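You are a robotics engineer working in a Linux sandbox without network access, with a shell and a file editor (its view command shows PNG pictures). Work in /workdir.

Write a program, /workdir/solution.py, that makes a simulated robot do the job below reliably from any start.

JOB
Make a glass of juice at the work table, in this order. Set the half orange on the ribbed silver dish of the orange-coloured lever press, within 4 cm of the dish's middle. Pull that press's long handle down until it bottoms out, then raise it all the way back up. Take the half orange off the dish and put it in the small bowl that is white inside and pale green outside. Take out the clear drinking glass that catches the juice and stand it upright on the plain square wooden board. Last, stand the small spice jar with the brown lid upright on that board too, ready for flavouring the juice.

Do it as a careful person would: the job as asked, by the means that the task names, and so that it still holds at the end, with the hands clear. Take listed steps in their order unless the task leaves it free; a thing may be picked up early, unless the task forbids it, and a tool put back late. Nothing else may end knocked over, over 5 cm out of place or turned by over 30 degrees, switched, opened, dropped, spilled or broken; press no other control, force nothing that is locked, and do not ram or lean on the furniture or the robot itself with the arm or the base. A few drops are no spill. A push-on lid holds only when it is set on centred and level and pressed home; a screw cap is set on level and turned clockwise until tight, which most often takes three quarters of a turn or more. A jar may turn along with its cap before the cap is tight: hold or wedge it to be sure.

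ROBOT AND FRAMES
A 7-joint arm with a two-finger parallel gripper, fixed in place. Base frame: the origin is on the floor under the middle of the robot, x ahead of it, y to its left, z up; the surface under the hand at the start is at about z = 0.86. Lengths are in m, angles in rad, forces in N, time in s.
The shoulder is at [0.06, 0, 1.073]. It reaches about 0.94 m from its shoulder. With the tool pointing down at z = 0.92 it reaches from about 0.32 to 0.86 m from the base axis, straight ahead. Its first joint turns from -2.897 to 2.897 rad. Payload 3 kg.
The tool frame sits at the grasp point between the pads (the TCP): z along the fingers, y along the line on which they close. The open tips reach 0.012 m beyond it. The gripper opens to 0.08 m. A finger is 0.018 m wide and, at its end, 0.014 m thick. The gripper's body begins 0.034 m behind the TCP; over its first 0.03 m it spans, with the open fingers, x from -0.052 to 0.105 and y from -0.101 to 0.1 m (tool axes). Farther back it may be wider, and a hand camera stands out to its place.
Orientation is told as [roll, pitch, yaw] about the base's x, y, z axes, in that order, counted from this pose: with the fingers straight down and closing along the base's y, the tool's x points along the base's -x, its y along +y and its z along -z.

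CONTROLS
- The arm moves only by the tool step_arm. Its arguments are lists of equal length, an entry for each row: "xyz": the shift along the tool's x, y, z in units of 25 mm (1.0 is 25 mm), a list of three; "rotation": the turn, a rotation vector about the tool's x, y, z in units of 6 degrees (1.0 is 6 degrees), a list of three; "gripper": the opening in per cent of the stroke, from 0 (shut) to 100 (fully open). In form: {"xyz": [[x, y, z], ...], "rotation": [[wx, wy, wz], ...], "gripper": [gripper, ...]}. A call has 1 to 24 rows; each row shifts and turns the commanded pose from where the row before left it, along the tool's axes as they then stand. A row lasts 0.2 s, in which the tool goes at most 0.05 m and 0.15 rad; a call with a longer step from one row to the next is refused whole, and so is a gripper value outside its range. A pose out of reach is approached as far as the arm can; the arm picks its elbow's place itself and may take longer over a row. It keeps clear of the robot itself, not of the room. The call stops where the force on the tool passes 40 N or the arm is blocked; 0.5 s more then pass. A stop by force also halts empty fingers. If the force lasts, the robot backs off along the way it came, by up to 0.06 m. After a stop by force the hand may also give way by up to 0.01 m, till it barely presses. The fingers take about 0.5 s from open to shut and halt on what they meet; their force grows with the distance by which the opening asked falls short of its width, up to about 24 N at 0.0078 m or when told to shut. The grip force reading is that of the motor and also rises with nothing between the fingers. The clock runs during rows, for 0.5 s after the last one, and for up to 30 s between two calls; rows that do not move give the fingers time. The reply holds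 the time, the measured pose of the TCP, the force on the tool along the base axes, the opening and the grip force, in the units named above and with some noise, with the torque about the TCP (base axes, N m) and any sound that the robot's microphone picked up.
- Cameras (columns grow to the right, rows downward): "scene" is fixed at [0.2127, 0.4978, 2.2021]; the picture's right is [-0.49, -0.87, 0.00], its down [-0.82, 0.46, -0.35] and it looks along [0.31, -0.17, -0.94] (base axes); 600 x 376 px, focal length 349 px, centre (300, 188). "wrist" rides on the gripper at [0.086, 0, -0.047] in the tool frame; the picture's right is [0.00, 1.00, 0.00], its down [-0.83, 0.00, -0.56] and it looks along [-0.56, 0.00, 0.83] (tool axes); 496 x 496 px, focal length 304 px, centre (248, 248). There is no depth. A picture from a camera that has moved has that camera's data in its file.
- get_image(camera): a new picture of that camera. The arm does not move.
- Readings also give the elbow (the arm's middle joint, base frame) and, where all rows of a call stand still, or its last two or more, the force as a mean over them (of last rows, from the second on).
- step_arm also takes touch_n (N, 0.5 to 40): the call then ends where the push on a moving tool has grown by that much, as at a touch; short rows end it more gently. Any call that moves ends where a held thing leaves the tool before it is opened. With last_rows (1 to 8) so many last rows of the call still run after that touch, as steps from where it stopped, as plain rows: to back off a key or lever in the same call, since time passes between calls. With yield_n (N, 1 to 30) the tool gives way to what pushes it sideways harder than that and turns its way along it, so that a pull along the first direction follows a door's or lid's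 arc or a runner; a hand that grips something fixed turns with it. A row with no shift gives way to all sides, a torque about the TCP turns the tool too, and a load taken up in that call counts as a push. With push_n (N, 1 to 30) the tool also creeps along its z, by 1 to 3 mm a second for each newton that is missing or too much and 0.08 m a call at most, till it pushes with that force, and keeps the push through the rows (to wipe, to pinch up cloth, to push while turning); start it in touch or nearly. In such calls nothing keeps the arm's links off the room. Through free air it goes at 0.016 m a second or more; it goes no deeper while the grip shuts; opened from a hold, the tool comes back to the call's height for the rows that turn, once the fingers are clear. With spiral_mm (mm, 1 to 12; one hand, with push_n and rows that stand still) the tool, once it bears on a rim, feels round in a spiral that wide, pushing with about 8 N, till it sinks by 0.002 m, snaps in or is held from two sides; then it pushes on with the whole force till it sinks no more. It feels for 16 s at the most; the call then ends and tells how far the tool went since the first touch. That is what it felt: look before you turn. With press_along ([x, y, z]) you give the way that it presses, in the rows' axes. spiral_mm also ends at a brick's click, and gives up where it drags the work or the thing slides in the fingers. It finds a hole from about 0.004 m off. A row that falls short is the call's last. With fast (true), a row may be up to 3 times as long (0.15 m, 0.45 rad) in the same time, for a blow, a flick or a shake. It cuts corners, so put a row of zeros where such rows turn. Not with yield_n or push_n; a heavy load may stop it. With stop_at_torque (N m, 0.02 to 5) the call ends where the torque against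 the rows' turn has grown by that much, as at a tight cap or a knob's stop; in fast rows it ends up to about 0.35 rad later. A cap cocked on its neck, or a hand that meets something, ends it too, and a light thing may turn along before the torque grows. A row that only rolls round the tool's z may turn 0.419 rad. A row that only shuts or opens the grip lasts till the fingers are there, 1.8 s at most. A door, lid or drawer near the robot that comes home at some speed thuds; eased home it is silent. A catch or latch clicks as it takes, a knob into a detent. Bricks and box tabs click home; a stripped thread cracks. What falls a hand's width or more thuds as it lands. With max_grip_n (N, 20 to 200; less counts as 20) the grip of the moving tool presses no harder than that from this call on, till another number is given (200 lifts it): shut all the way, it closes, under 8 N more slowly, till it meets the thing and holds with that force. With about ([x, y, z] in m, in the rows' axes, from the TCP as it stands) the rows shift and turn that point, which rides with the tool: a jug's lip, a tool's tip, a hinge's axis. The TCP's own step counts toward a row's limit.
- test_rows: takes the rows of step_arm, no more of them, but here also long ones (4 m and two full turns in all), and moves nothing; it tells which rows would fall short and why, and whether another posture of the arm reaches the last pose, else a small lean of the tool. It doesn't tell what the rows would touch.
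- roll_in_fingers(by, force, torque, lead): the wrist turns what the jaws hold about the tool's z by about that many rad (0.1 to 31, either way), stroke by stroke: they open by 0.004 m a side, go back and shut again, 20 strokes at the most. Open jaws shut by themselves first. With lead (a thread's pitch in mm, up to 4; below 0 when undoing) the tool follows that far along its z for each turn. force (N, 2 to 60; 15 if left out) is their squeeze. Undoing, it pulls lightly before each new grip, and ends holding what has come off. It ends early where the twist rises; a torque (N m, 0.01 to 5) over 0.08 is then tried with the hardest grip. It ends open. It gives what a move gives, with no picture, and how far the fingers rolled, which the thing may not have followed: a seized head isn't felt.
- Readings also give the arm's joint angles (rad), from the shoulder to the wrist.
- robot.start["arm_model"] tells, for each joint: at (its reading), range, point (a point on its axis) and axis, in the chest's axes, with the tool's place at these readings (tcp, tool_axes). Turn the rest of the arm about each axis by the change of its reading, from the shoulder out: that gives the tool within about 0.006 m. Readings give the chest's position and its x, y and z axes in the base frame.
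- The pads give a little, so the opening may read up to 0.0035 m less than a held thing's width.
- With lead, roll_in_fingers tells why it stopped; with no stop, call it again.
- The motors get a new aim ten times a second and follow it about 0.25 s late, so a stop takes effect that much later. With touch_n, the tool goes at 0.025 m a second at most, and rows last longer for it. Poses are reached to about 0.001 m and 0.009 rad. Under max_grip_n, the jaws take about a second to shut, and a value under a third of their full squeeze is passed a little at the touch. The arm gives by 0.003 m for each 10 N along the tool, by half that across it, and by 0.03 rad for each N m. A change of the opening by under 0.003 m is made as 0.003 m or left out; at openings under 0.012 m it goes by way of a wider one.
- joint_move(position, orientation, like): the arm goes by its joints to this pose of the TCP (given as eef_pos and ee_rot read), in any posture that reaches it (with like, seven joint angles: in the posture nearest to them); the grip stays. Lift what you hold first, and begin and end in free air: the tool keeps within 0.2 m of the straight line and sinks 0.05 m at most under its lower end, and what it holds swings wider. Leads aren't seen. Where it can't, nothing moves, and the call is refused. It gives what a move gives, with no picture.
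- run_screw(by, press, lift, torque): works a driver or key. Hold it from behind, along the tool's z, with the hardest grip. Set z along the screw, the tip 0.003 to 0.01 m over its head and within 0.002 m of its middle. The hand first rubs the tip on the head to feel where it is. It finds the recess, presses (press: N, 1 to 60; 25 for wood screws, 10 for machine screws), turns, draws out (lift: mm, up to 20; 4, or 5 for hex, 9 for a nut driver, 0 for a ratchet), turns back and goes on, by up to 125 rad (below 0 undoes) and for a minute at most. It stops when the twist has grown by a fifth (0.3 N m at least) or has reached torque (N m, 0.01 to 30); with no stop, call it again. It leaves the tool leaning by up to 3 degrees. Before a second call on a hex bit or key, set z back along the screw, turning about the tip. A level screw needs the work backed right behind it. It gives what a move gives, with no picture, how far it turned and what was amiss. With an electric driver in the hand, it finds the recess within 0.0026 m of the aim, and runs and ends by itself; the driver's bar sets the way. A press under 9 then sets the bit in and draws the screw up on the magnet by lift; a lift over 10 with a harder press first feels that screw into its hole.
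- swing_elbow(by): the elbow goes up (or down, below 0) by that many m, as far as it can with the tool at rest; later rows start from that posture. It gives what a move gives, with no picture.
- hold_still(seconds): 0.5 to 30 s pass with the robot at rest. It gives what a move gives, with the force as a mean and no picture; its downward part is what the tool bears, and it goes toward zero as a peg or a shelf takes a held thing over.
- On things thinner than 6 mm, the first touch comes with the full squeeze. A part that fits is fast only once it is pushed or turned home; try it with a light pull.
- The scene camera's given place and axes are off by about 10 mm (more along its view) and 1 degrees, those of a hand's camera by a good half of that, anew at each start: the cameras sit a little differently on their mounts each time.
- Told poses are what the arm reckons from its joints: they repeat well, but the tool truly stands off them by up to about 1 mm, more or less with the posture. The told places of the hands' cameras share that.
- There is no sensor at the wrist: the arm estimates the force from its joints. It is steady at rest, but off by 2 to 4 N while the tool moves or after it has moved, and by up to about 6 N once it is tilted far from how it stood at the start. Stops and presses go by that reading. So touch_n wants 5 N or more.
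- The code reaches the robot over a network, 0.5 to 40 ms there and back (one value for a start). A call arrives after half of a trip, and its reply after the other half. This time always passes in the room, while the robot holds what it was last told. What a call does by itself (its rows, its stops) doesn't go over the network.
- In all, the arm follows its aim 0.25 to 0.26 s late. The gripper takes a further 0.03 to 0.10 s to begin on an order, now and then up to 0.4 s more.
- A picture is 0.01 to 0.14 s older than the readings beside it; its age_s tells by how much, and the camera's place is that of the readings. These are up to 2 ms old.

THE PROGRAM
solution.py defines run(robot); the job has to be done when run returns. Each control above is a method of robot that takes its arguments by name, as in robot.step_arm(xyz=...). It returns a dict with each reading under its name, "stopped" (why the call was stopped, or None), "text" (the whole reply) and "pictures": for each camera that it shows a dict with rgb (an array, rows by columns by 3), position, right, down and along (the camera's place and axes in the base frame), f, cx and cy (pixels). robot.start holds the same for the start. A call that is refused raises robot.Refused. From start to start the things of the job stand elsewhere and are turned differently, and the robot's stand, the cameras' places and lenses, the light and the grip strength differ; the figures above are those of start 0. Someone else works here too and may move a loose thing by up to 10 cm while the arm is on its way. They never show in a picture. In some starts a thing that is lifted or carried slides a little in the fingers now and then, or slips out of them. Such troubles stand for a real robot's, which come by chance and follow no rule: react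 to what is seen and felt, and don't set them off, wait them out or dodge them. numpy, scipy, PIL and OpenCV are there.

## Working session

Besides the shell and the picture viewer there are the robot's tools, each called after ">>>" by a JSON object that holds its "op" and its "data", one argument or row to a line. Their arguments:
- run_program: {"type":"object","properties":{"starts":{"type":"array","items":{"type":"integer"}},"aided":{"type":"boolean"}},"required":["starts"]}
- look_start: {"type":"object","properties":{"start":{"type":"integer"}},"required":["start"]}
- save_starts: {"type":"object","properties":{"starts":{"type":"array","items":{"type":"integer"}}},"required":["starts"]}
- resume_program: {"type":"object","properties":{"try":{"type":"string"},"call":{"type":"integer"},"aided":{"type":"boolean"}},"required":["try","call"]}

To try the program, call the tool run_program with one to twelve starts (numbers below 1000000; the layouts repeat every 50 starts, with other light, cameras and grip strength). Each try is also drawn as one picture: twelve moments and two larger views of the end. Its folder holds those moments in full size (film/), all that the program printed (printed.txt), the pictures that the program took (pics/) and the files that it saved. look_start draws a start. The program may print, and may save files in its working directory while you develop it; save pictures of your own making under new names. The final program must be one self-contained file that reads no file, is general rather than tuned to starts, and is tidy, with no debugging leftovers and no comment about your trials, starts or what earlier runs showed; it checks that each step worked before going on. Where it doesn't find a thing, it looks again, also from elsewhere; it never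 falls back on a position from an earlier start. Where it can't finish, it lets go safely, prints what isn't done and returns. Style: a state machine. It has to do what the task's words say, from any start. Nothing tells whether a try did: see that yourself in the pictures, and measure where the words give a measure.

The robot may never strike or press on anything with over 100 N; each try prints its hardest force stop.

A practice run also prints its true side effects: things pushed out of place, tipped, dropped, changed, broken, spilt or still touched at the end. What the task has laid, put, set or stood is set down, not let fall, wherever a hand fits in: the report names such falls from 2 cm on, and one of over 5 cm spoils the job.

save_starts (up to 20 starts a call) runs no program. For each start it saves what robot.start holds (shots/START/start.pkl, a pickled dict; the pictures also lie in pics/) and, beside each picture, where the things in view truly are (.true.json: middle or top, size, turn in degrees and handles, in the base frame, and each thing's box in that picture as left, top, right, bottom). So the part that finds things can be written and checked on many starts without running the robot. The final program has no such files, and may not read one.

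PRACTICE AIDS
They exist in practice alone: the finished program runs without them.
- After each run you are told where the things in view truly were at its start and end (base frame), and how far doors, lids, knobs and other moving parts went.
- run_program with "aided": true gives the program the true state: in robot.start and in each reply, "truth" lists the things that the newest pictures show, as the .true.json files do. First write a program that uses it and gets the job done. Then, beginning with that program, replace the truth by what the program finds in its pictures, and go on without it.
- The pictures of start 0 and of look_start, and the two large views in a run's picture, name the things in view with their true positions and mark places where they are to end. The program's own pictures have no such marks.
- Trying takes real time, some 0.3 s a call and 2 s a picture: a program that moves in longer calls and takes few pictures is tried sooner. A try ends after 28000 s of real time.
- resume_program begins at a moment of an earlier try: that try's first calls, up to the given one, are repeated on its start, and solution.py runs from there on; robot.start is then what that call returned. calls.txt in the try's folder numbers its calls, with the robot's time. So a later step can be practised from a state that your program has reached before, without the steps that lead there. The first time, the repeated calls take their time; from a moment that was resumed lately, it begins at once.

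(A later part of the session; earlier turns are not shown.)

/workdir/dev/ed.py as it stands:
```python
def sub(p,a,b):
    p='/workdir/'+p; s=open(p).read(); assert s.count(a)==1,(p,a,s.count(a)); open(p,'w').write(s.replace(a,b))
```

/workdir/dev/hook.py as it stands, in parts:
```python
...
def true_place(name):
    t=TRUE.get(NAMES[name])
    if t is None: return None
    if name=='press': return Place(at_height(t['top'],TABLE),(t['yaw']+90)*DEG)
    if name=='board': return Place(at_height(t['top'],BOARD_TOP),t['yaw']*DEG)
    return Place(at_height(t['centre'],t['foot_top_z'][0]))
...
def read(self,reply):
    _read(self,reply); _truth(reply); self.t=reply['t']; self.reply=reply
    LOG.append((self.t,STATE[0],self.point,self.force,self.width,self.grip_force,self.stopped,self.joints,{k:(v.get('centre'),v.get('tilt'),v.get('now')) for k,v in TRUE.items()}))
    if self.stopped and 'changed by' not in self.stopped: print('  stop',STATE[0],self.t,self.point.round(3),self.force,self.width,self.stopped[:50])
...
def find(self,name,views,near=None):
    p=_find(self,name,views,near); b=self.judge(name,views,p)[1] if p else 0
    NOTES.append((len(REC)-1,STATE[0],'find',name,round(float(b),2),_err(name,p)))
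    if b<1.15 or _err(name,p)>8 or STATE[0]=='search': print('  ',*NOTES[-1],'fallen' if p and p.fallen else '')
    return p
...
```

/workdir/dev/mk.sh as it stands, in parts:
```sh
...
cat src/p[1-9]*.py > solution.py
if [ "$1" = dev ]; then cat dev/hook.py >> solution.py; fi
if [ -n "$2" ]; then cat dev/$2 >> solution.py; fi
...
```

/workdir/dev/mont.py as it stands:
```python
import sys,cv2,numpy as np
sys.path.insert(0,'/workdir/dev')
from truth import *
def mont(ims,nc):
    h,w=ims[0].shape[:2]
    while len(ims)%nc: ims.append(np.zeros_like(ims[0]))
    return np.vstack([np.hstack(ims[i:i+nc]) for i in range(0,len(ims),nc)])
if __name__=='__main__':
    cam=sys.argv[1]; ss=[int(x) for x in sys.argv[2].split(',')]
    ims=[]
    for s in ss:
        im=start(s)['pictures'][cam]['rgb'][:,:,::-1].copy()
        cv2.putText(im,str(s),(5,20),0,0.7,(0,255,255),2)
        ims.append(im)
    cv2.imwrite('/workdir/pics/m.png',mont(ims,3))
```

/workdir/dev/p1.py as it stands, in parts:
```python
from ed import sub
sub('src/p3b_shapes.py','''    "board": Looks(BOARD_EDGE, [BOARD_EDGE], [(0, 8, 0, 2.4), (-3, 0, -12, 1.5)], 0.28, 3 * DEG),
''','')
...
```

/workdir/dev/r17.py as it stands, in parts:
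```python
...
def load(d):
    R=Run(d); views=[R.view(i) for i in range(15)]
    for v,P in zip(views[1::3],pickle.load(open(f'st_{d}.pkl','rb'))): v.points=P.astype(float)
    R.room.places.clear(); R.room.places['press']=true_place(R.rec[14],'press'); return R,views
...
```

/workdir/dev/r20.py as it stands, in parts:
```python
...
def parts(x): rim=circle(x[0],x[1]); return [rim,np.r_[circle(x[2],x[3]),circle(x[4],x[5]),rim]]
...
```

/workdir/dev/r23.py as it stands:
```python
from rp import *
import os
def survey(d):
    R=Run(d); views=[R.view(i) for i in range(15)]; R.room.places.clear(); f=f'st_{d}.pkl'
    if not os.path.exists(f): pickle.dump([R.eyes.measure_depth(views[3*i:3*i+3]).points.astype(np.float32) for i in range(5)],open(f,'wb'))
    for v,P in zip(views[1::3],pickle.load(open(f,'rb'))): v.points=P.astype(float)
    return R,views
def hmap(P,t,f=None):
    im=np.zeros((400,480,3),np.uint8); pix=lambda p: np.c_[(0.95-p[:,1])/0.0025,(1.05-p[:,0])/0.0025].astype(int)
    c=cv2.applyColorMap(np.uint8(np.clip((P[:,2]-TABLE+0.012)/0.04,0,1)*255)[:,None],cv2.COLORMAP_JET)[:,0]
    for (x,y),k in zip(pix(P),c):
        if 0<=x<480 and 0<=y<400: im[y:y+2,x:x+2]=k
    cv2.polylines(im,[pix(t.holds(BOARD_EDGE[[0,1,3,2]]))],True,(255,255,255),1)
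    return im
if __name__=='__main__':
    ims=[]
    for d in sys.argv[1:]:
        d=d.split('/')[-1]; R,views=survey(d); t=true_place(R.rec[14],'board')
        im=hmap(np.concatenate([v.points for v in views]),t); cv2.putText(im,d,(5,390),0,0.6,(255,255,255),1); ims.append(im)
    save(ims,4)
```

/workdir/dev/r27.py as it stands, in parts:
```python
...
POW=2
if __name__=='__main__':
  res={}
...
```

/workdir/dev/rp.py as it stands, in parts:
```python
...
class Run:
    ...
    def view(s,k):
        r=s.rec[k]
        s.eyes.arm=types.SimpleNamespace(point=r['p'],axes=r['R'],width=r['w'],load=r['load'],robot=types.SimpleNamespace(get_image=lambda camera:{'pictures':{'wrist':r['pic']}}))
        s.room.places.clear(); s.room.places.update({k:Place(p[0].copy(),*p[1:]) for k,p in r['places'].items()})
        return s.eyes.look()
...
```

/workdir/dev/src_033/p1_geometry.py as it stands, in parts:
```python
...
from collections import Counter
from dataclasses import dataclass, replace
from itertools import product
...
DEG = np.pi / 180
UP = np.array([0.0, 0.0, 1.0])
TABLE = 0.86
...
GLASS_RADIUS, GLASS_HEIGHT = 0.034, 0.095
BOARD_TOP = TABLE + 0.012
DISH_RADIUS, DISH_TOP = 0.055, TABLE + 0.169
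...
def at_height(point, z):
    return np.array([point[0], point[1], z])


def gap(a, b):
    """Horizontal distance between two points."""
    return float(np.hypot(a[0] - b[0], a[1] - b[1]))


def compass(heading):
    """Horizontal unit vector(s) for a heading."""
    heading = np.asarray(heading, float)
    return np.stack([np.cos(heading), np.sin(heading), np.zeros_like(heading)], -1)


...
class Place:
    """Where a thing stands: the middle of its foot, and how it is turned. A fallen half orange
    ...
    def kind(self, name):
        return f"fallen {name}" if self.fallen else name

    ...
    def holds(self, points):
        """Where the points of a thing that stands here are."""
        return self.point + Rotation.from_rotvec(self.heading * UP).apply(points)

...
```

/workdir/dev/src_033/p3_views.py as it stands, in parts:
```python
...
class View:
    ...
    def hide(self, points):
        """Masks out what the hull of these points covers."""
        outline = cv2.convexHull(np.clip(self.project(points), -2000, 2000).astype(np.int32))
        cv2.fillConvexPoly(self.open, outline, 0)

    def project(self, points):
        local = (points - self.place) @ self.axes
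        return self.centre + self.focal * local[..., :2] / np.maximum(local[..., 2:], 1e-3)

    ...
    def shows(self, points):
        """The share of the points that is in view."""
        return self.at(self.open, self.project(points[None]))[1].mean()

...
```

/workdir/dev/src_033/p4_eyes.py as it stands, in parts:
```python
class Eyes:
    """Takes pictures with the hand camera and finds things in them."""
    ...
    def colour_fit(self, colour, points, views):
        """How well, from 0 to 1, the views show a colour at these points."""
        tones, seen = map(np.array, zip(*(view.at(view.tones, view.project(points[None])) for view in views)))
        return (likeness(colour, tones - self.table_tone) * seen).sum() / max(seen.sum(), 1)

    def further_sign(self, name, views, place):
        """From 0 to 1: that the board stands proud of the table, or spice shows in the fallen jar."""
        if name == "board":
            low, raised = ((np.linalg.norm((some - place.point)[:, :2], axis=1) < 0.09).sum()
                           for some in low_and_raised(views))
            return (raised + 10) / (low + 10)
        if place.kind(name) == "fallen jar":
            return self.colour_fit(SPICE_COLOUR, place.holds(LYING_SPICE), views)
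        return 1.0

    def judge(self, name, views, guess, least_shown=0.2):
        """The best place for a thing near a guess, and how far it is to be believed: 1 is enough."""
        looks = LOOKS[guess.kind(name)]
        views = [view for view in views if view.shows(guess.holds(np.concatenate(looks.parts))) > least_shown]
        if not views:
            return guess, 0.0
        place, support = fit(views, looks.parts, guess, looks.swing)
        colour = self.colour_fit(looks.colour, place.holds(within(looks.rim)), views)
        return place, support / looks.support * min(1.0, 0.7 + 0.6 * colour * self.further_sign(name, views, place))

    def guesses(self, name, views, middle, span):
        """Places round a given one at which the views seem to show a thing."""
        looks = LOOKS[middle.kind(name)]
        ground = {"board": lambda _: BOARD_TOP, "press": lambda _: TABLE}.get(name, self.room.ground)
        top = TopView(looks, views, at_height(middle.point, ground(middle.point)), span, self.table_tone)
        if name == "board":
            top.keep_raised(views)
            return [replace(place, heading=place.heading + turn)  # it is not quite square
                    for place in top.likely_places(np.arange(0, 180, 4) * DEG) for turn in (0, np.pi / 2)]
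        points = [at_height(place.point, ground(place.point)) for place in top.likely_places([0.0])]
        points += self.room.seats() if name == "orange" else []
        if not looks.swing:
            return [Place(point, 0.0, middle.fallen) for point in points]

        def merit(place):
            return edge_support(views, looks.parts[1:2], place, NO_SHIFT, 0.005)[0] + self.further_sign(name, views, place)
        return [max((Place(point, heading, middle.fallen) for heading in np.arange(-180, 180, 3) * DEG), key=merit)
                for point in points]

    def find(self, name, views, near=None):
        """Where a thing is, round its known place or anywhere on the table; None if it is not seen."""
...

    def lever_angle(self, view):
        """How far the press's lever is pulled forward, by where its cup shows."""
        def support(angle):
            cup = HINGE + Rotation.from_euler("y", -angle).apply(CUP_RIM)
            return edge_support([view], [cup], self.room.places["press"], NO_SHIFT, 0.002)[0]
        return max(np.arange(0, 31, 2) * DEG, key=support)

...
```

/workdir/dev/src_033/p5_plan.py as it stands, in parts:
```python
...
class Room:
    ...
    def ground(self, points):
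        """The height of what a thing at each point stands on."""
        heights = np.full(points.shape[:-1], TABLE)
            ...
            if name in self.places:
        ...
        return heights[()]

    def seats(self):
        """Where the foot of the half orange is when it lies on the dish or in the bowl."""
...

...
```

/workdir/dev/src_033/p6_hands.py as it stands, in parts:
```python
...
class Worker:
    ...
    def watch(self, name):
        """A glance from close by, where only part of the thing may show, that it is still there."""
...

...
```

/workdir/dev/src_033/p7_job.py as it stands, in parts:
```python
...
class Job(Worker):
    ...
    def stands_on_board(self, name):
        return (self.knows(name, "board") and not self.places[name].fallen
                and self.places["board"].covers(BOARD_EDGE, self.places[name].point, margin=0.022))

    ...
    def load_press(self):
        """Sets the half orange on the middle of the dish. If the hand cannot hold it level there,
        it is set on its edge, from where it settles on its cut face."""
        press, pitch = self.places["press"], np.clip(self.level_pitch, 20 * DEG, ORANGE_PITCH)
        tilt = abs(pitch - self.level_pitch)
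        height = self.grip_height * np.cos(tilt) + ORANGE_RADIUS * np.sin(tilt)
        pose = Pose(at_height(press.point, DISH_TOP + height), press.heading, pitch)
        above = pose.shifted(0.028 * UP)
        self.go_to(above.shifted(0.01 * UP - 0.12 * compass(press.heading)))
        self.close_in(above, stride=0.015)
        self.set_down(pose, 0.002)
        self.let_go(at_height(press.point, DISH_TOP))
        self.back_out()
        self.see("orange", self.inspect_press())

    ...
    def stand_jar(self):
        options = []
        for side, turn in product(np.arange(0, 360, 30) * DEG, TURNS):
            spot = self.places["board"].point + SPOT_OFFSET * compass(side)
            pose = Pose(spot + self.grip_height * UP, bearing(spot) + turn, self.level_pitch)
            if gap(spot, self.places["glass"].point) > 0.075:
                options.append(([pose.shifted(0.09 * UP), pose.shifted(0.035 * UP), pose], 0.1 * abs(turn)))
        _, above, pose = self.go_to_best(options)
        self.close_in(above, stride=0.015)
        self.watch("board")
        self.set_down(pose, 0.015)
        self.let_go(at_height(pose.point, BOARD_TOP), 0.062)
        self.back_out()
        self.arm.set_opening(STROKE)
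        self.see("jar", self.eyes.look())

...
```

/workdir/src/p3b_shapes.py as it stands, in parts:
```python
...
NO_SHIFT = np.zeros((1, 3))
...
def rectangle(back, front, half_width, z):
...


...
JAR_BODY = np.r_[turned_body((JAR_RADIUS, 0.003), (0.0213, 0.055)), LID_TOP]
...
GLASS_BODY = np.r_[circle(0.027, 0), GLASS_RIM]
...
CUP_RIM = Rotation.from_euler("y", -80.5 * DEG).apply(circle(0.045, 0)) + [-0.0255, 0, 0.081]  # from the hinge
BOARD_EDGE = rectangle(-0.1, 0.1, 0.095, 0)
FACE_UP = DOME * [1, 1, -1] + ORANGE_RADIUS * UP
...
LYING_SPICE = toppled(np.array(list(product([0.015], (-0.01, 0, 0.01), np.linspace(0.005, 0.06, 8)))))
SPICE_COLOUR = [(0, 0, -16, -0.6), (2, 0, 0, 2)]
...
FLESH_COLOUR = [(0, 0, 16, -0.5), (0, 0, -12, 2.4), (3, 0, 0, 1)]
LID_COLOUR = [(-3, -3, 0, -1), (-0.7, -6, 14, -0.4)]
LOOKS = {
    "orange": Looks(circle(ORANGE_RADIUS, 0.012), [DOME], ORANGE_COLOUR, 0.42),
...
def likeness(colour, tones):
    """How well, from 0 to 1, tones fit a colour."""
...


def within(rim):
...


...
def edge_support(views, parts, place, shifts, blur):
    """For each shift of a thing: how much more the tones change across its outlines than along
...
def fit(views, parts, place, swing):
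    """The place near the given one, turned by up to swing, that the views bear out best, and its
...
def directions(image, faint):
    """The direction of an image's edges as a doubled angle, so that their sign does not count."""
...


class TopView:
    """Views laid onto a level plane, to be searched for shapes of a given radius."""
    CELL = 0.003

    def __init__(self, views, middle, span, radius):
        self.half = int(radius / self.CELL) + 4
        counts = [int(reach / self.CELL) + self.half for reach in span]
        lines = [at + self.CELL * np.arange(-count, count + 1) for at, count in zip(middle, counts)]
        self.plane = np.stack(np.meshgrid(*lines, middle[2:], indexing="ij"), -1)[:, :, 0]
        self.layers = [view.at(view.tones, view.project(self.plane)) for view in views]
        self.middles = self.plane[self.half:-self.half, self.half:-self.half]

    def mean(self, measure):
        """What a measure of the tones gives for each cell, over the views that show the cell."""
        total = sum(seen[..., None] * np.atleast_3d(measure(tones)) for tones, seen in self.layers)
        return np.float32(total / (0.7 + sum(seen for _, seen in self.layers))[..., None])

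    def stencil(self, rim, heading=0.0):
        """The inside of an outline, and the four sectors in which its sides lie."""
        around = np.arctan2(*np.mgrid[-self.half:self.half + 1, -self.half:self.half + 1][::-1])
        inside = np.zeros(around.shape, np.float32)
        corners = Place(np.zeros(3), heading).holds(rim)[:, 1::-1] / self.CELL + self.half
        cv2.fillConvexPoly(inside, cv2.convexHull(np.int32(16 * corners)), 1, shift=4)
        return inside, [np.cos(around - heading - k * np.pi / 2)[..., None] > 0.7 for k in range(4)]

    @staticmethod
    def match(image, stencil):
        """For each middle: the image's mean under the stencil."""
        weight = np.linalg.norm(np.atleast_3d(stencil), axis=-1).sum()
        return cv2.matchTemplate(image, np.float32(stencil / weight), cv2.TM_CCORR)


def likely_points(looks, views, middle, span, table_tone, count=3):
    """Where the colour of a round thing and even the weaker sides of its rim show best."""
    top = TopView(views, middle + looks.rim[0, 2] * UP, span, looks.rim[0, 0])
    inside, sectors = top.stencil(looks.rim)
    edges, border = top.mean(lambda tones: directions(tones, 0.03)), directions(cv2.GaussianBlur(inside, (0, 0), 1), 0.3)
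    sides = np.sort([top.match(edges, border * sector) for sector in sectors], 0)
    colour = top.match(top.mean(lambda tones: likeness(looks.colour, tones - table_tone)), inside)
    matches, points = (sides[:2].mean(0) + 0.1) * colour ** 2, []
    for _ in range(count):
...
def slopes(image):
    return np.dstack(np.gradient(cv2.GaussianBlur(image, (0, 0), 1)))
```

```bash
cat /tmp/bash_jobs.1000/598b9bc3aca3/std{out,err}
```

```text
final_check 43 1.6
   0 pos [0.15 0.16 0.17] err [46. 54.] margin -0.2 far [0.35 0.35 0.38]
   1 pos [-0.39 -0.38 -0.37] err [46. 47.] margin -0.38 far [0. 0. 0.]
   2 pos [-0.93 -0.92 -0.9 ] err [47. 59.] margin -0.92 far [0. 0. 0.]
   3 pos [0.21 0.21 0.24] err [57. 57.] margin -0.16 far [0.38 0.39 0.4 ]
   4 pos [-0.35 -0.33 -0.31] err [40. 54.] margin -0.34 far [0.02 0.02 0.04]
   5 pos [-0.9  -0.87 -0.85] err [50. 57.] margin -0.89 far [0.02 0.02 0.04]
   6 pos [-0.77 -0.75 -0.75] err [57. 57.] margin -0.77 far [0.05 0.05 0.08]
search 3 1.6
   0 pos [0.25 0.31 0.31] err [15. 18.] margin -0.07 far [0.17 0.2  0.32]
   1 pos [-0.3  -0.22 -0.14] err [15. 18.] margin -0.24 far [-0.2  -0.06  0.  ]
   2 pos [-0.84 -0.76 -0.59] err [18. 18.] margin -0.77 far [-0.41 -0.08  0.  ]
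   3 pos [0.27 0.38 0.39] err [15. 57.] margin -0.09 far [0.21 0.22 0.36]
   4 pos [-0.29 -0.16 -0.06] err [15. 15.] margin -0.24 far [-0.17 -0.05  0.01]
   5 pos [-0.83 -0.7  -0.52] err [15. 15.] margin -0.77 far [-0.37 -0.06  0.01]
   6 pos [-0.75 -0.62 -0.44] err [15. 54.] margin -0.73 far [-0.34 -0.03  0.01]
search+glass 5 1.6
   0 pos [0.43 0.44 0.5 ] err [10. 12.] margin -0.07 far [0.47 0.5  0.51]
   1 pos [-0.38 -0.37 -0.31] err [10. 12.] margin -0.15 far [-0.24 -0.22 -0.21]
   2 pos [-1.19 -1.18 -1.12] err [10. 12.] margin -0.75 far [-0.47 -0.44 -0.42]
   3 pos [0.48 0.5  0.53] err [ 4. 10.] margin -0.03 far [0.49 0.52 0.53]
   4 pos [-0.33 -0.31 -0.28] err [ 4. 10.] margin -0.1 far [-0.22 -0.21 -0.21]
   5 pos [-1.15 -1.12 -1.09] err [ 4. 10.] margin -0.69 far [-0.45 -0.43 -0.42]
   6 pos [-1.08 -1.06 -1.05] err [1. 8.] margin -0.64 far [-0.43 -0.42 -0.42]
search+jar 6 1.6
   0 pos [0.13 0.17 0.18] err [52. 59.] margin -0.12 far [0.22 0.26 0.28]
   1 pos [-0.41 -0.38 -0.33] err [55. 60.] margin -0.41 far [0.01 0.03 0.04]
   2 pos [-0.93 -0.88 -0.77] err [60. 60.] margin -0.93 far [0.   0.02 0.04]
   3 pos [0.18 0.2  0.23] err [38. 43.] margin -0.12 far [0.26 0.31 0.33]
   4 pos [-0.39 -0.3  -0.29] err [52. 60.] margin -0.4 far [0.03 0.03 0.06]
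   5 pos [-0.9  -0.87 -0.75] err [60. 60.] margin -0.91 far [0.02 0.03 0.06]
   6 pos [-0.8  -0.78 -0.73] err [60. 60.] margin -0.82 far [0.05 0.05 0.08]
stand_glass+glass 11 1.7
   0 pos [0.42 0.43 0.43] err [ 9. 12.] margin -0.04 far [0.46 0.46 0.47]
   1 pos [-0.4  -0.38 -0.38] err [ 9. 12.] margin -0.26 far [-0.22 -0.21 -0.12]
   2 pos [-1.21 -1.2  -1.19] err [ 9. 12.] margin -0.96 far [-0.43 -0.42 -0.24]
   3 pos [0.47 0.47 0.48] err [ 9. 12.] margin -0.01 far [0.48 0.48 0.49]
   4 pos [-0.34 -0.34 -0.34] err [ 9. 12.] margin -0.23 far [-0.21 -0.2  -0.09]
   5 pos [-1.16 -1.15 -1.15] err [ 9. 12.] margin -0.91 far [-0.42 -0.42 -0.22]
   6 pos [-1.12 -1.09 -1.06] err [ 9. 10.] margin -0.89 far [-0.41 -0.41 -0.17]
survey 43 8.2
   0 pos [0.23 0.23 0.24] err [49. 51.] margin -0.15 far [0.44 0.45 0.46]
   1 pos [-0.65 -0.64 -0.64] err [49. 51.] margin -0.68 far [0.08 0.08 0.1 ]
   2 pos [-1.53 -1.52 -1.52] err [49. 51.] margin -1.54 far [0.06 0.07 0.08]
   3 pos [0.28 0.31 0.34] err [39. 40.] margin -0.13 far [0.47 0.49 0.5 ]
   4 pos [-0.6  -0.58 -0.55] err [39. 40.] margin -0.65 far [0.11 0.11 0.12]
   5 pos [-1.48 -1.46 -1.43] err [39. 40.] margin -1.52 far [0.09 0.09 0.1 ]
   6 pos [-1.3  -1.29 -1.29] err [23. 38.] margin -1.4 far [0.14 0.14 0.14]

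real	9m43.427s
user	9m23.377s
sys	0m15.861s
```

```bash
cd /workdir/dev; python - <<'E'
from ed import sub
sub('src/p3b_shapes.py','np.gradient(cv2.GaussianBlur(image, (0, 0), 1))','np.gradient(cv2.GaussianBlur(image, (0, 0), 1), axis=(0, 1))')
E
cat > r31.py <<'E'
from rp import *
import time
TopView.CELL=0.004; SQ=rectangle(-0.0975,0.0975,0.0975,0)
def board_scores(views,middle,span,PALE,CL,BUSY):
    top=TopView(views,at_height(middle,BOARD_TOP),span,0.14)
    def paling(tones):
        s=slopes(tones@np.float32(PALE)); return s/np.hypot(CL,np.linalg.norm(s,axis=-1,keepdims=True))
    pal=top.mean(paling)
    busy=top.mean(lambda tones: np.linalg.norm(slopes(tones),axis=-1)>BUSY)
    out=[]
    for h in np.arange(0,90,3)*DEG:
        inside,sectors=top.stencil(SQ,h); border=slopes(inside)
        sides=np.sort([top.match(pal,border*s) for s in sectors],0)
        out.append((sides[0],sides.mean(0),top.match(busy,cv2.erode(inside,np.ones((7,7))))))
    return top,np.array(out)
if __name__=='__main__':
  B=pickle.load(open('B.pkl','rb'))[::int(sys.argv[1])]; last=None; out=[]
  for d,st,ks,P,p,h in B:
    if d!=last: R=Run(d); last=d
    V=[R.view(k) for k in ks]
    if st!='survey' and max(v.shows(Place(p,h).holds(BOARD_EDGE)) for v in V)<0.5: continue
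    if st!='survey':
        for v in V:
            for n,body in (('glass',GLASS_BODY),('jar',JAR_BODY)):
                if n in R.room.places: v.hide(R.room.places[n].holds(body*[1.25,1.25,1.05]))
    mid,span=(Eyes.TABLE_MIDDLE,Eyes.TABLE_SPAN) if st=='survey' else (p+[0.03,-0.02,0],(0.25,0.25))
    t0=time.process_time(); top,M=board_scores(V,mid,span,*eval(sys.argv[2])); t=time.process_time()-t0
    D=np.linalg.norm((top.middles-p)[...,:2],axis=-1); row=[]
    for wm,wb in ((1,1),(1,2),(0.5,1),(0.5,2),(0,2)):
        m=(wm*M[:,0]+(1-wm)*M[:,1]-wb*M[:,2]).max(0); near=np.where(D<0.06,m,-9); neg=np.where(D>0.025,m,-9)
        row.append((near.max(),D.ravel()[near.argmax()]*1000,neg.max(),np.where(D>0.1,m,-9).max()))
    out.append((d,st.replace('search+glass','stand_glass+glass').replace('search+jar','search').replace('search','final_check'),t,np.array(row)))
  pickle.dump(out,open('B3.pkl','wb'))
  for st in sorted({o[1] for o in out}):
    v=np.array([o[3] for o in out if o[1]==st]); print(st,len(v),np.mean([o[2] for o in out if o[1]==st]).round(1))
    for i in range(v.shape[1]): print('  ',i,'pos',np.sort(v[:,i,0])[:3].round(2),'err',np.sort(v[:,i,1])[-2:].round(),'margin',(v[:,i,0]-v[:,i,2]).min().round(2),'far',np.sort(v[:,i,3])[-3:].round(2))
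E
time python r31.py 1 "[1,-0.5,-1],0.015,0.06"
```

```text
final_check 52 0.6
   0 pos [0.08 0.09 0.11] err [55. 58.] margin -0.17 far [0.26 0.29 0.3 ]
   1 pos [0.04 0.07 0.09] err [59. 59.] margin -0.19 far [0.25 0.26 0.29]
   2 pos [0.15 0.17 0.17] err [58. 58.] margin -0.12 far [0.3  0.33 0.33]
   3 pos [0.08 0.13 0.14] err [58. 58.] margin -0.15 far [0.28 0.3  0.32]
   4 pos [0.23 0.25 0.25] err [58. 58.] margin -0.09 far [0.34 0.35 0.38]
stand_glass+glass 16 0.6
   0 pos [0.33 0.33 0.37] err [ 7. 10.] margin -0.03 far [0.32 0.34 0.36]
   1 pos [0.33 0.33 0.37] err [ 7. 10.] margin 0.05 far [0.22 0.24 0.25]
   2 pos [0.41 0.41 0.42] err [10. 11.] margin 0.02 far [0.34 0.36 0.39]
   3 pos [0.41 0.41 0.42] err [ 6. 10.] margin 0.06 far [0.26 0.26 0.29]
   4 pos [0.48 0.5  0.52] err [7. 8.] margin 0.1 far [0.35 0.36 0.43]
survey 43 2.9
   0 pos [0.22 0.23 0.23] err [36. 38.] margin -0.09 far [0.33 0.35 0.37]
   1 pos [0.2  0.21 0.21] err [36. 38.] margin -0.06 far [0.32 0.34 0.35]
   2 pos [0.3  0.31 0.31] err [36. 38.] margin -0.06 far [0.36 0.38 0.39]
   3 pos [0.27 0.28 0.3 ] err [36. 38.] margin -0.06 far [0.36 0.36 0.37]
   4 pos [0.4  0.4  0.41] err [21. 42.] margin -0.05 far [0.46 0.46 0.5 ]
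real	2m51.747s
user	2m44.348s
sys	0m6.225s
```

```bash
cd /workdir/dev; cat > r32.py <<'E'
from rp import *
B=pickle.load(open('B2.pkl','rb')); C=0.004
def scores(b,PALE=(1,-0.5,-1),SIG=1.2,OFF=0.008,LO=0.02,HI=0.07,BUSY=0.07,N=6):
    H=b['half']; seen=b['w']>0; pale=np.where(seen,b['tone'].astype(np.float32)@np.float32(PALE),np.nan).astype(np.float32); pale=cv2.GaussianBlur(pale,(7,7),SIG)
    busy=np.float32((b['busy']>BUSY)&seen); n,m=pale.shape; out=[]
    at=lambda p: (lambda i,j: pale[H+i:n-H+i,H+j:m-H+j])(*np.round(p[:2]/C).astype(int))
    g=np.mgrid[-H:H+1,-H:H+1]*C
    for h in np.arange(0,90,4)*DEG:
        sides=[]
        for k in range(4):
            o,a=compass(h+k*np.pi/2),compass(h+(k+1)*np.pi/2)
            sides.append(np.mean([np.nan_to_num(np.clip((at(t*a+(0.0975-OFF)*o)-at(t*a+(0.0975+OFF)*o)-LO)/(HI-LO),0,1),nan=0.4) for t in np.linspace(-0.08,0.08,N)],0))
        u=np.cos(h)*g[0]+np.sin(h)*g[1]; v=-np.sin(h)*g[0]+np.cos(h)*g[1]; ins=np.float32(np.maximum(abs(u),abs(v))<0.085)
        out.append((np.min(sides,0),np.mean(sides,0),cv2.matchTemplate(busy,ins/ins.sum(),cv2.TM_CCORR)))
    return np.array(out)
def test(step=1,show=False,**kw):
  res={}
  for b in B[::step]:
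    M=scores(b,**kw); H=b['half']; X,Y=np.meshgrid(b['lines'][0][H:-H],b['lines'][1][H:-H],indexing='ij'); D=np.hypot(X-b['p'][0],Y-b['p'][1]); row=[]
    for wm,wb in ((0.5,1),(0,1),(0,3)):
        m=(wm*M[:,0]+(1-wm)*M[:,1]-wb*M[:,2]).max(0); near=np.where(D<0.06,m,-9); far=np.where(D>0.1,m,-9)
        row.append((near.max(),D.ravel()[near.argmax()]*1000,np.where(D>0.025,m,-9).max(),far.max()))
    if show and row[1][0]-row[1][2]<0.1: print(b['d'],b['st'],np.round(row[1],2),X.ravel()[far.argmax()].round(2),Y.ravel()[far.argmax()].round(2))
    res.setdefault('survey' if b['st']=='survey' else 'glass' if 'glass' in b['st'] else 'laden',[]).append(row)
  print(kw)
  for st,v in res.items():
    v=np.array(v)
    for i in range(v.shape[1]): print('  ',st,i,'pos',np.sort(v[:,i,0])[:3].round(2),'err',np.sort(v[:,i,1])[-2:].round(),'margin',(v[:,i,0]-v[:,i,2]).min().round(2),'far',np.sort(v[:,i,3])[-3:].round(2))
if __name__=='__main__': test(1,True)
E
time python r32.py
```

```text
029_start10 search [0.79 7.21 0.7  0.59] 0.45 0.45
029_start11 final_check [0.81 8.25 0.73 0.73] 0.35 0.44
029_start15 final_check [0.68 4.47 0.63 0.6 ] 0.44 0.6
029_start16 final_check [0.65 2.   0.63 0.51] 0.36 0.76
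029_start25 final_check [0.74 4.47 0.68 0.57] 0.36 0.82
031_start26 final_check [0.77 7.21 0.71 0.59] 0.35 0.85
031_start32 search+jar [0.6  4.47 0.56 0.53] 0.71 0.12
032_start22 final_check [0.75 2.   0.66 0.64] 0.42 0.46
032_start27 final_check [0.72 4.47 0.67 0.54] 0.67 0.76
032_start37 final_check [0.74 4.47 0.71 0.56] 0.62 0.81
032_start38 final_check [0.73 4.47 0.67 0.54] 0.44 0.46
033_start39 final_check [0.79 6.   0.72 0.61] 0.43 0.62
033_start40 final_check [0.65 4.47 0.61 0.61] 0.44 0.59
033_start42 final_check [0.74 6.   0.65 0.56] 0.55 0.73
033_start43 final_check [0.75 2.   0.69 0.58] 0.44 0.64
033_start47 survey [0.8  3.16 0.77 0.69] 0.35 -0.14
033_start47 final_check [ 0.7  39.45  0.7   0.54] 0.62 0.76
{}
   survey 0 pos [0.68 0.69 0.72] err [12. 15.] margin 0.02 far [0.62 0.64 0.67]
   survey 1 pos [0.8  0.83 0.84] err [ 8. 12.] margin 0.04 far [0.73 0.74 0.79]
   survey 2 pos [0.8  0.83 0.83] err [ 8. 10.] margin 0.04 far [0.7  0.71 0.76]
   laden 0 pos [0.47 0.56 0.56] err [46. 50.] margin -0.0 far [0.55 0.56 0.58]
   laden 1 pos [0.6  0.65 0.65] err [18. 39.] margin 0.0 far [0.64 0.64 0.73]
   laden 2 pos [0.5  0.51 0.54] err [41. 45.] margin -0.04 far [0.6  0.64 0.65]
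   glass 0 pos [0.88 0.9  0.93] err [7. 8.] margin 0.29 far [0.57 0.6  0.64]
   glass 1 pos [0.93 0.96 0.96] err [ 7. 11.] margin 0.24 far [0.68 0.7  0.72]
   glass 2 pos [0.93 0.95 0.96] err [ 6. 11.] margin 0.23 far [0.56 0.57 0.57]
real	0m24.502s
user	0m22.299s
sys	0m1.968s
```

```bash
cd /workdir/dev; cat > r33.py <<'E'
from rp import *
B=pickle.load(open('B2.pkl','rb')); C=0.004
def scores(b,PALE=(1,-0.5,-1),SIG=1.2,OFF=0.008,XS=(0.02,0.08,0.3,0.5),YS=(0,1,1,0.4),BUSY=0.07,N=6,RING=0.125):
    H=b['half']; seen=b['w']>0; pale=np.where(seen,b['tone'].astype(np.float32)@np.float32(PALE),np.nan).astype(np.float32); pale=cv2.GaussianBlur(pale,(7,7),SIG)
    busy=np.float32((b['busy']>BUSY)&seen); n,m=pale.shape; out=[]
    P=np.concatenate(b['P']).astype(float); P=P[np.abs(P[:,2]-TABLE-0.004)<0.02]; rise=np.clip(P[:,2]-TABLE,-0.008,0.014)
    bins=[np.append(l,np.inf)-C/2 for l in b['lines']]; W,S=(np.histogram2d(*P.T[:2],bins,weights=w)[0].astype(np.float32) for w in (None,rise))
    at=lambda p: (lambda i,j: pale[H+i:n-H+i,H+j:m-H+j])(*np.round(p[:2]/C).astype(int))
    g=np.mgrid[-H:H+1,-H:H+1]*C; cc=lambda im,k: cv2.matchTemplate(im,np.float32(k),cv2.TM_CCORR)
    r=np.hypot(*g); mean=lambda k: cc(S,k)/(cc(W,k)+100); step=(mean(r<0.095)-mean((r>0.11)&(r<0.15)))/0.012
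    for h in np.arange(0,90,4)*DEG:
        sides=[]
        for k in range(4):
            o,a=compass(h+k*np.pi/2),compass(h+(k+1)*np.pi/2)
            sides.append(np.mean([np.nan_to_num(np.interp(at(t*a+(0.0975-OFF)*o)-at(t*a+(0.0975+OFF)*o),XS,YS),nan=0.4) for t in np.linspace(-0.08,0.08,N)],0))
        u=np.cos(h)*g[0]+np.sin(h)*g[1]; v=-np.sin(h)*g[0]+np.cos(h)*g[1]; ins=np.float32(np.maximum(abs(u),abs(v))<0.085)
        out.append((np.min(sides,0),np.mean(sides,0),cc(busy,ins/ins.sum()),step))
    return np.array(out,np.float32)
def test(step=1,show=False,**kw):
  res={}
  for b in B[::step]:
    M=scores(b,**kw); H=b['half']; X,Y=np.meshgrid(b['lines'][0][H:-H],b['lines'][1][H:-H],indexing='ij'); D=np.hypot(X-b['p'][0],Y-b['p'][1]); row=[]
    for wm,wb,wp in ((0,1,0),(0,1,0.5),(0,2,0.5),(0.3,1,0.5)):
        m=(wm*M[:,0]+(1-wm)*M[:,1]-wb*M[:,2]+wp*np.clip(M[:,3],-1,0.6)).max(0); near=np.where(D<0.06,m,-9); far=np.where(D>0.1,m,-9)
        row.append((near.max(),D.ravel()[near.argmax()]*1000,np.where(D>0.025,m,-9).max(),far.max()))
    if show and row[1][0]-row[1][2]<0.1: print(b['d'],b['st'],np.round(row[1],2),X.ravel()[far.argmax()].round(2),Y.ravel()[far.argmax()].round(2))
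    res.setdefault('survey' if b['st']=='survey' else 'glass' if 'glass' in b['st'] else 'laden',[]).append(row)
  print(kw)
  for st,v in res.items():
    v=np.array(v)
    for i in range(v.shape[1]): print('  ',st,i,'pos',np.sort(v[:,i,0])[:3].round(2),'err',np.sort(v[:,i,1])[-2:].round(),'margin',(v[:,i,0]-v[:,i,2]).min().round(2),'far',np.sort(v[:,i,3])[-3:].round(2))
if __name__=='__main__': test(); test(PALE=(0.3,-0.5,-1),XS=(0.015,0.055,0.2,0.35))
E
time python r33.py
```

```text
{}
   survey 0 pos [0.72 0.74 0.74] err [ 8. 12.] margin 0.07 far [0.61 0.65 0.65]
   survey 1 pos [0.99 1.01 1.02] err [ 8. 12.] margin 0.11 far [0.82 0.84 0.84]
   survey 2 pos [0.99 1.01 1.02] err [ 8. 10.] margin 0.11 far [0.69 0.7  0.71]
   survey 3 pos [0.94 0.96 0.98] err [11. 14.] margin 0.12 far [0.77 0.79 0.8 ]
   laden 0 pos [0.59 0.61 0.61] err [18. 20.] margin 0.01 far [0.58 0.61 0.61]
   laden 1 pos [0.82 0.89 0.91] err [16. 20.] margin 0.04 far [0.7  0.7  0.71]
   laden 2 pos [0.8  0.82 0.84] err [15. 18.] margin 0.01 far [0.55 0.57 0.57]
   laden 3 pos [0.75 0.82 0.83] err [20. 33.] margin 0.0 far [0.64 0.66 0.67]
   glass 0 pos [0.74 0.76 0.78] err [11. 11.] margin 0.17 far [0.58 0.58 0.65]
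   glass 1 pos [0.99 1.04 1.06] err [11. 11.] margin 0.2 far [0.71 0.71 0.72]
   glass 2 pos [0.99 1.04 1.06] err [11. 11.] margin 0.22 far [0.5  0.51 0.52]
   glass 3 pos [0.95 0.95 0.96] err [11. 13.] margin 0.23 far [0.65 0.66 0.68]
{'PALE': (0.3, -0.5, -1), 'XS': (0.015, 0.055, 0.2, 0.35)}
   survey 0 pos [0.68 0.7  0.7 ] err [ 8. 12.] margin 0.08 far [0.62 0.64 0.64]
   survey 1 pos [0.94 1.   1.  ] err [ 8. 12.] margin 0.12 far [0.83 0.83 0.85]
   survey 2 pos [0.93 1.   1.  ] err [ 8. 10.] margin 0.17 far [0.69 0.71 0.73]
   survey 3 pos [0.87 0.88 0.91] err [15. 15.] margin 0.14 far [0.78 0.79 0.82]
   laden 0 pos [0.55 0.58 0.6 ] err [10. 18.] margin -0.01 far [0.56 0.57 0.61]
   laden 1 pos [0.84 0.85 0.88] err [10. 14.] margin 0.02 far [0.69 0.69 0.7 ]
   laden 2 pos [0.79 0.8  0.83] err [13. 18.] margin 0.01 far [0.54 0.56 0.57]
   laden 3 pos [0.76 0.79 0.81] err [23. 33.] margin 0.0 far [0.65 0.66 0.67]
   glass 0 pos [0.77 0.78 0.8 ] err [14. 14.] margin 0.18 far [0.54 0.57 0.57]
   glass 1 pos [0.99 1.05 1.07] err [14. 14.] margin 0.21 far [0.68 0.69 0.71]
   glass 2 pos [0.99 1.05 1.07] err [14. 14.] margin 0.23 far [0.47 0.47 0.51]
   glass 3 pos [0.96 0.97 0.99] err [14. 15.] margin 0.27 far [0.65 0.66 0.66]
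real	1m38.369s
user	1m32.523s
sys	0m5.220s
```

```bash
cd /workdir/dev; cat > p1.py <<'E'
from ed import sub
s=open('/workdir/src/p3b_shapes.py').read()
s=s[:s.index('class TopView:')]+'''class TopView:
    """Views laid onto a level plane, to be searched for a shape of the given radius."""
    CELL = 0.003

    def __init__(self, views, middle, span, radius):
        self.half = int(radius / self.CELL) + 4
        counts = [int(reach / self.CELL) + self.half for reach in span]
        self.lines = [at + self.CELL * np.arange(-n, n + 1) for at, n in zip(middle, counts)]
        plane = np.stack(np.meshgrid(*self.lines, middle[2:], indexing="ij"), -1)[:, :, 0]
        self.layers = [view.at(view.tones, view.project(plane)) for view in views]
        self.middles = self.beside(plane, np.zeros(3))
        # The offsets of the cells round a middle, of which stencils are made.
        self.x, self.y = self.CELL * np.mgrid[-self.half:self.half + 1, -self.half:self.half + 1]

    def mean(self, measure, reserve=0.7):
        """What a measure of the tones gives for each cell, in the mean over the views that show
        the cell. With a reserve, a cell that few views show counts for less."""
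        total = sum(seen[..., None] * np.atleast_3d(measure(tones)) for tones, seen in self.layers)
        count = reserve + sum(seen for _, seen in self.layers)
        return np.float32(total / np.where(count > 0, count, np.nan)[..., None])

    def beside(self, image, offset):
        """For each middle: the image's value at an offset from it."""
        x, y = self.half + np.rint(offset[:2] / self.CELL).astype(int)
        return image[x:x - 2 * self.half or None, y:y - 2 * self.half or None]

    @staticmethod
    def under(image, stencil):
        """For each middle: the image's mean under a stencil."""
        weight = np.linalg.norm(np.atleast_3d(stencil), axis=-1).sum()
        return cv2.matchTemplate(np.float32(image), np.float32(stencil / weight), cv2.TM_CCORR)


def likely_points(looks, views, foot, span, table_tone, count=3):
    """Where the colour of a round thing and even the weaker sides of its rim show best."""
    radius, _, height = looks.rim[0]
    top = TopView(views, foot + height * UP, span, radius)
    inside = np.clip(0.8 + (radius - np.hypot(top.x, top.y)) / top.CELL, 0, 1)
    border = directions(cv2.GaussianBlur(inside, (0, 0), 1), 0.3)
    edges = top.mean(lambda tones: directions(tones, 0.03))
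    sides = [top.under(edges, border * (ahead >= np.abs(aside))[..., None])
             for ahead, aside in ((top.x, top.y), (-top.x, top.y), (top.y, top.x), (-top.y, top.x))]
    colour = top.under(top.mean(lambda tones: likeness(looks.colour, tones - table_tone)), inside)
    matches, points = (np.sort(sides, 0)[:2].mean(0) + 0.1) * colour ** 2, []
    for _ in range(count):
        points.append(top.middles.reshape(-1, 3)[matches.argmax()])
        matches[np.linalg.norm(top.middles - points[-1], axis=-1) < 0.04] = -1
    return points


def plateau(top, points):
    """For each middle: by what share of the board's thickness it stands above its surroundings."""
    low = points[np.abs(points[:, 2] - TABLE - 0.004) < 0.02]
    rise = np.clip(low[:, 2] - TABLE, -0.008, 0.014) / (BOARD_TOP - TABLE)
    bins = [np.append(line, np.inf) for line in top.lines]
    count, total = (np.histogram2d(*low.T[:2], bins, weights=weights)[0] for weights in (None, rise))
    out = np.hypot(top.x, top.y)
    inner, outer = (top.under(total, zone) / (top.under(count, zone) + 0.03)
                    for zone in (out < BOARD_HALF, np.abs(out - 0.13) < 0.02))
    return inner - outer


def likely_board(views, middle, span):
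    """The best place for the board and the belief in it. The board has nearly the table's colour;
    it is told by being a little paler all along its edge, plain within, and raised."""
    top = TopView(views, at_height(middle, BOARD_TOP), span, 0.15)
    pale = cv2.GaussianBlur(top.mean(lambda tones: tones @ PALENESS, reserve=0), (9, 9), 1.6)
    busy = top.mean(lambda tones: np.linalg.norm(np.gradient(tones, axis=(0, 1)), axis=(0, -1))) > 0.055
    headings, matches = np.arange(0, 90, 4) * DEG, []
    for heading in headings:
        ways, edge = compass(heading + np.arange(4) * np.pi / 2), []
        for side, along in product(range(4), np.linspace(-0.08, 0.08, 6)):
            inner, outer = (top.beside(pale, (BOARD_HALF + out) * ways[side] + along * ways[side - 1])
                            for out in (-0.008, 0.008))
            # A step that is hidden, or too great for that from board to table, tells nothing.
            edge.append(np.interp(np.nan_to_num(inner - outer, nan=1), *PALE_STEP))
        inside = np.all([top.x * x + top.y * y < BOARD_HALF - 0.012 for x, y, _ in ways], 0)
        matches.append(np.float32(np.mean(edge, 0) - 2 * top.under(busy, inside)))
    raised = plateau(top, np.concatenate([view.points for view in views]))
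    matches = np.array(matches) + 0.5 * np.minimum(raised, 0.6)
    turn, *cell = np.unravel_index(matches.argmax(), matches.shape)
    return Place(top.middles[tuple(cell)], headings[turn]), matches.max() / 0.77
'''
open('/workdir/src/p3b_shapes.py','w').write(s)
sub('src/p3b_shapes.py','BOARD_EDGE = rectangle(-0.1, 0.1, 0.095, 0)','BOARD_EDGE = rectangle(-BOARD_HALF, BOARD_HALF, BOARD_HALF, 0)')
sub('src/p1_geometry.py','BOARD_TOP = TABLE + 0.012','BOARD_HALF, BOARD_TOP = 0.0975, TABLE + 0.012')
sub('src/p3b_shapes.py','LOOKS = {','''PALENESS = np.float32([0.5, -0.5, -1])
PALE_STEP = (0.015, 0.06, 0.23, 0.4), (0, 1, 1, 0.4)  # steps in paleness, and their worth
LOOKS = {''')
sub('src/p3_views.py','''    def project(self, points):''','''    def without(self, things):
        """A copy in which the hulls of these sets of points are masked out."""
        view = copy(self)
        view.open = self.open.copy()
        for points in things:
            view.hide(points)
        return view

    def project(self, points):''')
sub('src/p1_geometry.py','from dataclasses','from copy import copy\nfrom dataclasses')
s=open('/workdir/src/p4_eyes.py').read()
a=s.index('    def further_sign'); b=s.index('    def lever_angle')
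s=s[:a]+'''    def further_sign(self, name, views, place):
        """From 0 to 1: that spice shows in what is taken for the fallen jar."""
        if place.kind(name) != "fallen jar":
            return 1.0
        return self.colour_fit(SPICE_COLOUR, place.holds(LYING_SPICE), views)

    def judge(self, name, views, guess, least_shown=0.2):
        """The best place for a thing near a guess, and the belief in it: 1 is enough."""
        looks = LOOKS[guess.kind(name)]
        whole = guess.holds(np.concatenate(looks.parts))
        views = [view for view in views if view.shows(whole) > least_shown]
        if not views:
            return guess, 0.0
        place, support = fit(views, looks.parts, guess, looks.swing)
        colour = self.colour_fit(looks.colour, place.holds(within(looks.rim)), views)
        colour *= self.further_sign(name, views, place)
        return place, support / looks.support * min(1.0, 0.7 + 0.6 * colour)

    def guesses(self, name, views, middle, span):
        """Places round a given one at which the views seem to show a thing."""
        looks = LOOKS[middle.kind(name)]

        def footed(point):
            return at_height(point, TABLE if name == "press" else self.room.ground(point))

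        def merit(place):
            support = edge_support(views, looks.parts[1:2], place, NO_SHIFT, 0.005)[0]
            return support + self.further_sign(name, views, place)

        points = likely_points(looks, views, footed(middle.point), span, self.table_tone)
        points = [footed(point) for point in points] + (self.room.seats() if name == "orange" else [])
        if not looks.swing:
            return [Place(point, 0.0, middle.fallen) for point in points]
        headings = np.arange(-180, 180, 3) * DEG
        return [max((Place(point, heading, middle.fallen) for heading in headings), key=merit)
                for point in points]

    def best_board(self, views, middle, span):
        """The board's place and the belief in it, whatever of the job stands on it."""
        things = [place.holds(np.concatenate(LOOKS[place.kind(name)].parts) * [1.25, 1.25, 1.05])
                  for name, place in self.room.places.items() if name in ("glass", "jar")]
        return likely_board([view.without(things) for view in views], middle.point, span)

    def find(self, name, views, near=None):
        """Where a thing is, round its known place or anywhere on the table; None if not seen."""
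        middle, span = (near, (0.25, 0.25)) if near else (Place(self.TABLE_MIDDLE), self.TABLE_SPAN)
        if name == "board":
            place, belief = self.best_board(views, middle, span)
        else:
            guesses = [near] if near else []
            for fallen in (False, True) if f"fallen {name}" in LOOKS else (False,):
                guesses += self.guesses(name, views, replace(middle, fallen=fallen), span)
            place, belief = max((self.judge(name, views, guess, 0.6) for guess in guesses),
                                key=lambda judged: judged[1])
        return place if belief >= 1 else None

    def recheck(self, name, views):
        """A thing's best place near its known one and the belief in that, which is none if the
        views show the thing clearly better in another place."""
        known, span = self.room.places[name], (0.12, 0.12)
        if name == "board":
            return self.best_board(views, known, span)
        place, belief = self.judge(name, views, known)
        for guess in self.guesses(name, views, place, span):
            rival, rival_belief = self.judge(name, views, guess)
            if gap(rival.point, place.point) > 0.025 and rival_belief > max(1.15, belief + 0.2):
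                return place, 0.0
        return place, belief

'''+s[b:]
open('/workdir/src/p4_eyes.py','w').write(s)
sub('src/p7_job.py','''        self.watch("board")
        self.set_down''','''        self.set_down''')
sub('src/p7_job.py','margin=0.022','margin=0.018')
sub('dev/hook.py','b=self.judge(name,views,p)[1] if p else 0',"b=(self.best_board(views,p,(0.02,0.02)) if name=='board' else self.judge(name,views,p))[1] if p else 0")
sub('dev/r16.py',"        J=[","        J=[R.eyes.best_board(views,Place(Eyes.TABLE_MIDDLE),Eyes.TABLE_SPAN)] if name=='board' else [")
E
python p1.py
cat > r34.py <<'E'
from rp import *
import time
B=pickle.load(open('B.pkl','rb')); last=None; res={}
for d,st,ks,P,p,h in B:
    if st=='survey': continue
    if d!=last: R=Run(d); last=d
    V=[R.view(k) for k in ks]; V[1].points=P[0].astype(float); t0=time.process_time()
    q,b=R.eyes.recheck('board',V); e=gap(q.point,p)*1000; res.setdefault('glass' if 'glass' in st else 'laden',[]).append((b,e,time.process_time()-t0))
    if b<1.05 or e>12: print(d,st,round(b,2),round(e))
for k,v in res.items(): print(k,np.median(v,0).round(2))
E
(python r34.py > o1.txt 2>&1 &) ; timeout 560 python r16.py ../runs/033_* ../runs/032_* ../runs/028_* 2>&1 | tail; cat o1.txt
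```

```text
033_start28 orange [1.39 1.08 1.23 1.  ]
032_start37 orange [1.38 0.5  1.36 1.  ]
press pos [1.72 1.73 1.74] err 4.0 neg [0.45 0.46 0.59] margin 1.32 t 2.7
board pos [1.32 1.34 1.4 ] err 9.0 neg [0. 0. 0.] margin 1.32 t 2.5
bowl pos [1.65 1.66 1.72] err 4.0 neg [0.55 0.55 0.56] margin 1.14 t 1.2
orange pos [1.14 1.38 1.39] err 3.0 neg [1.28 1.3  1.36] margin 0.02 t 2.4
jar pos [1.31 1.36 1.36] err 3.0 neg [0.79 0.87 0.88] margin 0.63 t 3.8
028_start41 final_check 1.31 13
033_start17 stand_glass+glass 0.77 503
033_start17 final_check 0.72 503
033_start45 stand_glass+glass 0.67 495
laden [1.27 5.47 0.12]
glass [1.49 7.63 0.12]
```

```bash
cd /workdir/dev; cat > r35.py <<'E'
from r23 import *
rows=[]
for d in sys.argv[1:]:
    d=d.split('/')[-1]; R,views=survey(d); t=true_place(R.rec[14],'orange')
    for n in ('press','board','bowl'): R.room.places[n]=true_place(R.rec[14],n)
    J=[R.eyes.judge('orange',views,g,0.6) for f in (False,True) for g in R.eyes.guesses('orange',views,Place(Eyes.TABLE_MIDDLE,0,f),Eyes.TABLE_SPAN)]
    b=max(b for p,b in J if not p.fallen and gap(p.point,t.point)<0.015); n,p=max(((b,p) for p,b in J if p.fallen or gap(p.point,t.point)>0.015),key=lambda x:x[0])
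    if n>0.95: print(d,round(b,2),round(n,2),p.fallen,p.point.round(3),'gap',round(gap(p.point,t.point),3),'col %.2f'%R.eyes.colour_fit(FLESH_COLOUR,p.holds(within(FACE_UP[:48])),[v for v in views if v.shows(p.holds(FACE_UP))>0.6]))
E
timeout 570 python r35.py ../runs/033_* ../runs/032_* ../runs/028_* ../runs/029_*
```

```text
033_start17 1.69 1.28 True [0.464 0.045 0.86 ] gap 0.004 col 0.52
033_start28 1.39 1.23 True [ 0.352 -0.187  0.86 ] gap 0.007 col 0.51
033_start3 1.58 1.0 True [0.489 0.194 0.86 ] gap 0.003 col 0.32
033_start39 1.71 1.3 True [0.42 0.15 0.86] gap 0.004 col 0.39
033_start40 1.68 0.98 True [0.494 0.11  0.86 ] gap 0.005 col 0.19
033_start42 1.62 0.98 True [0.495 0.101 0.86 ] gap 0.004 col 0.37
033_start43 1.73 1.23 True [0.488 0.135 0.86 ] gap 0.005 col 0.44
033_start46 1.52 1.14 True [0.488 0.168 0.86 ] gap 0.005 col 0.55
033_start47 1.66 1.1 True [0.397 0.145 0.86 ] gap 0.004 col 0.35
033_start48 1.59 1.08 True [0.3   0.176 0.86 ] gap 0.01 col 0.39
032_start13 1.68 1.1 True [0.362 0.104 0.86 ] gap 0.006 col 0.34
032_start22 1.68 1.19 True [0.33  0.249 0.86 ] gap 0.009 col 0.52
032_start29 1.69 1.19 True [0.362 0.234 0.86 ] gap 0.006 col 0.35
032_start33 1.55 0.98 True [0.297 0.222 0.86 ] gap 0.008 col 0.39
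032_start35 1.39 1.06 True [0.313 0.248 0.86 ] gap 0.007 col 0.67
032_start37 1.38 1.36 True [0.302 0.36  0.86 ] gap 0.003 col 0.51
032_start38 1.4 1.09 True [0.303 0.269 0.86 ] gap 0.007 col 0.62
028_start41 1.67 1.04 True [0.53  0.164 0.86 ] gap 0.007 col 0.52
028_start5 1.7 1.07 True [0.319 0.198 0.86 ] gap 0.007 col 0.28
028_start7 1.61 1.07 True [0.327 0.231 0.86 ] gap 0.006 col 0.35
029_start10 1.71 1.04 True [0.344 0.118 0.86 ] gap 0.01 col 0.23
029_start11 1.55 1.14 True [0.302 0.205 0.86 ] gap 0.007 col 0.47
029_start12 1.57 1.17 True [0.346 0.316 0.86 ] gap 0.006 col 0.43
029_start13 1.7 0.99 True [0.364 0.096 0.86 ] gap 0.007 col 0.29
029_start15 1.6 1.25 True [0.298 0.287 0.86 ] gap 0.006 col 0.51
029_start16 1.7 1.1 True [0.3   0.247 0.86 ] gap 0.006 col 0.29
029_start19 1.57 1.17 True [0.318 0.21  0.86 ] gap 0.008 col 0.58
029_start21 1.6 1.21 True [0.471 0.158 0.86 ] gap 0.005 col 0.41
029_start22 1.66 1.19 True [0.328 0.248 0.86 ] gap 0.007 col 0.51
029_start23 1.4 1.0 True [0.318 0.146 0.86 ] gap 0.009 col 0.52
029_start25 1.54 1.11 True [0.388 0.116 0.86 ] gap 0.007 col 0.40
029_start8 1.47 1.07 True [0.304 0.187 0.86 ] gap 0.009 col 0.50
```

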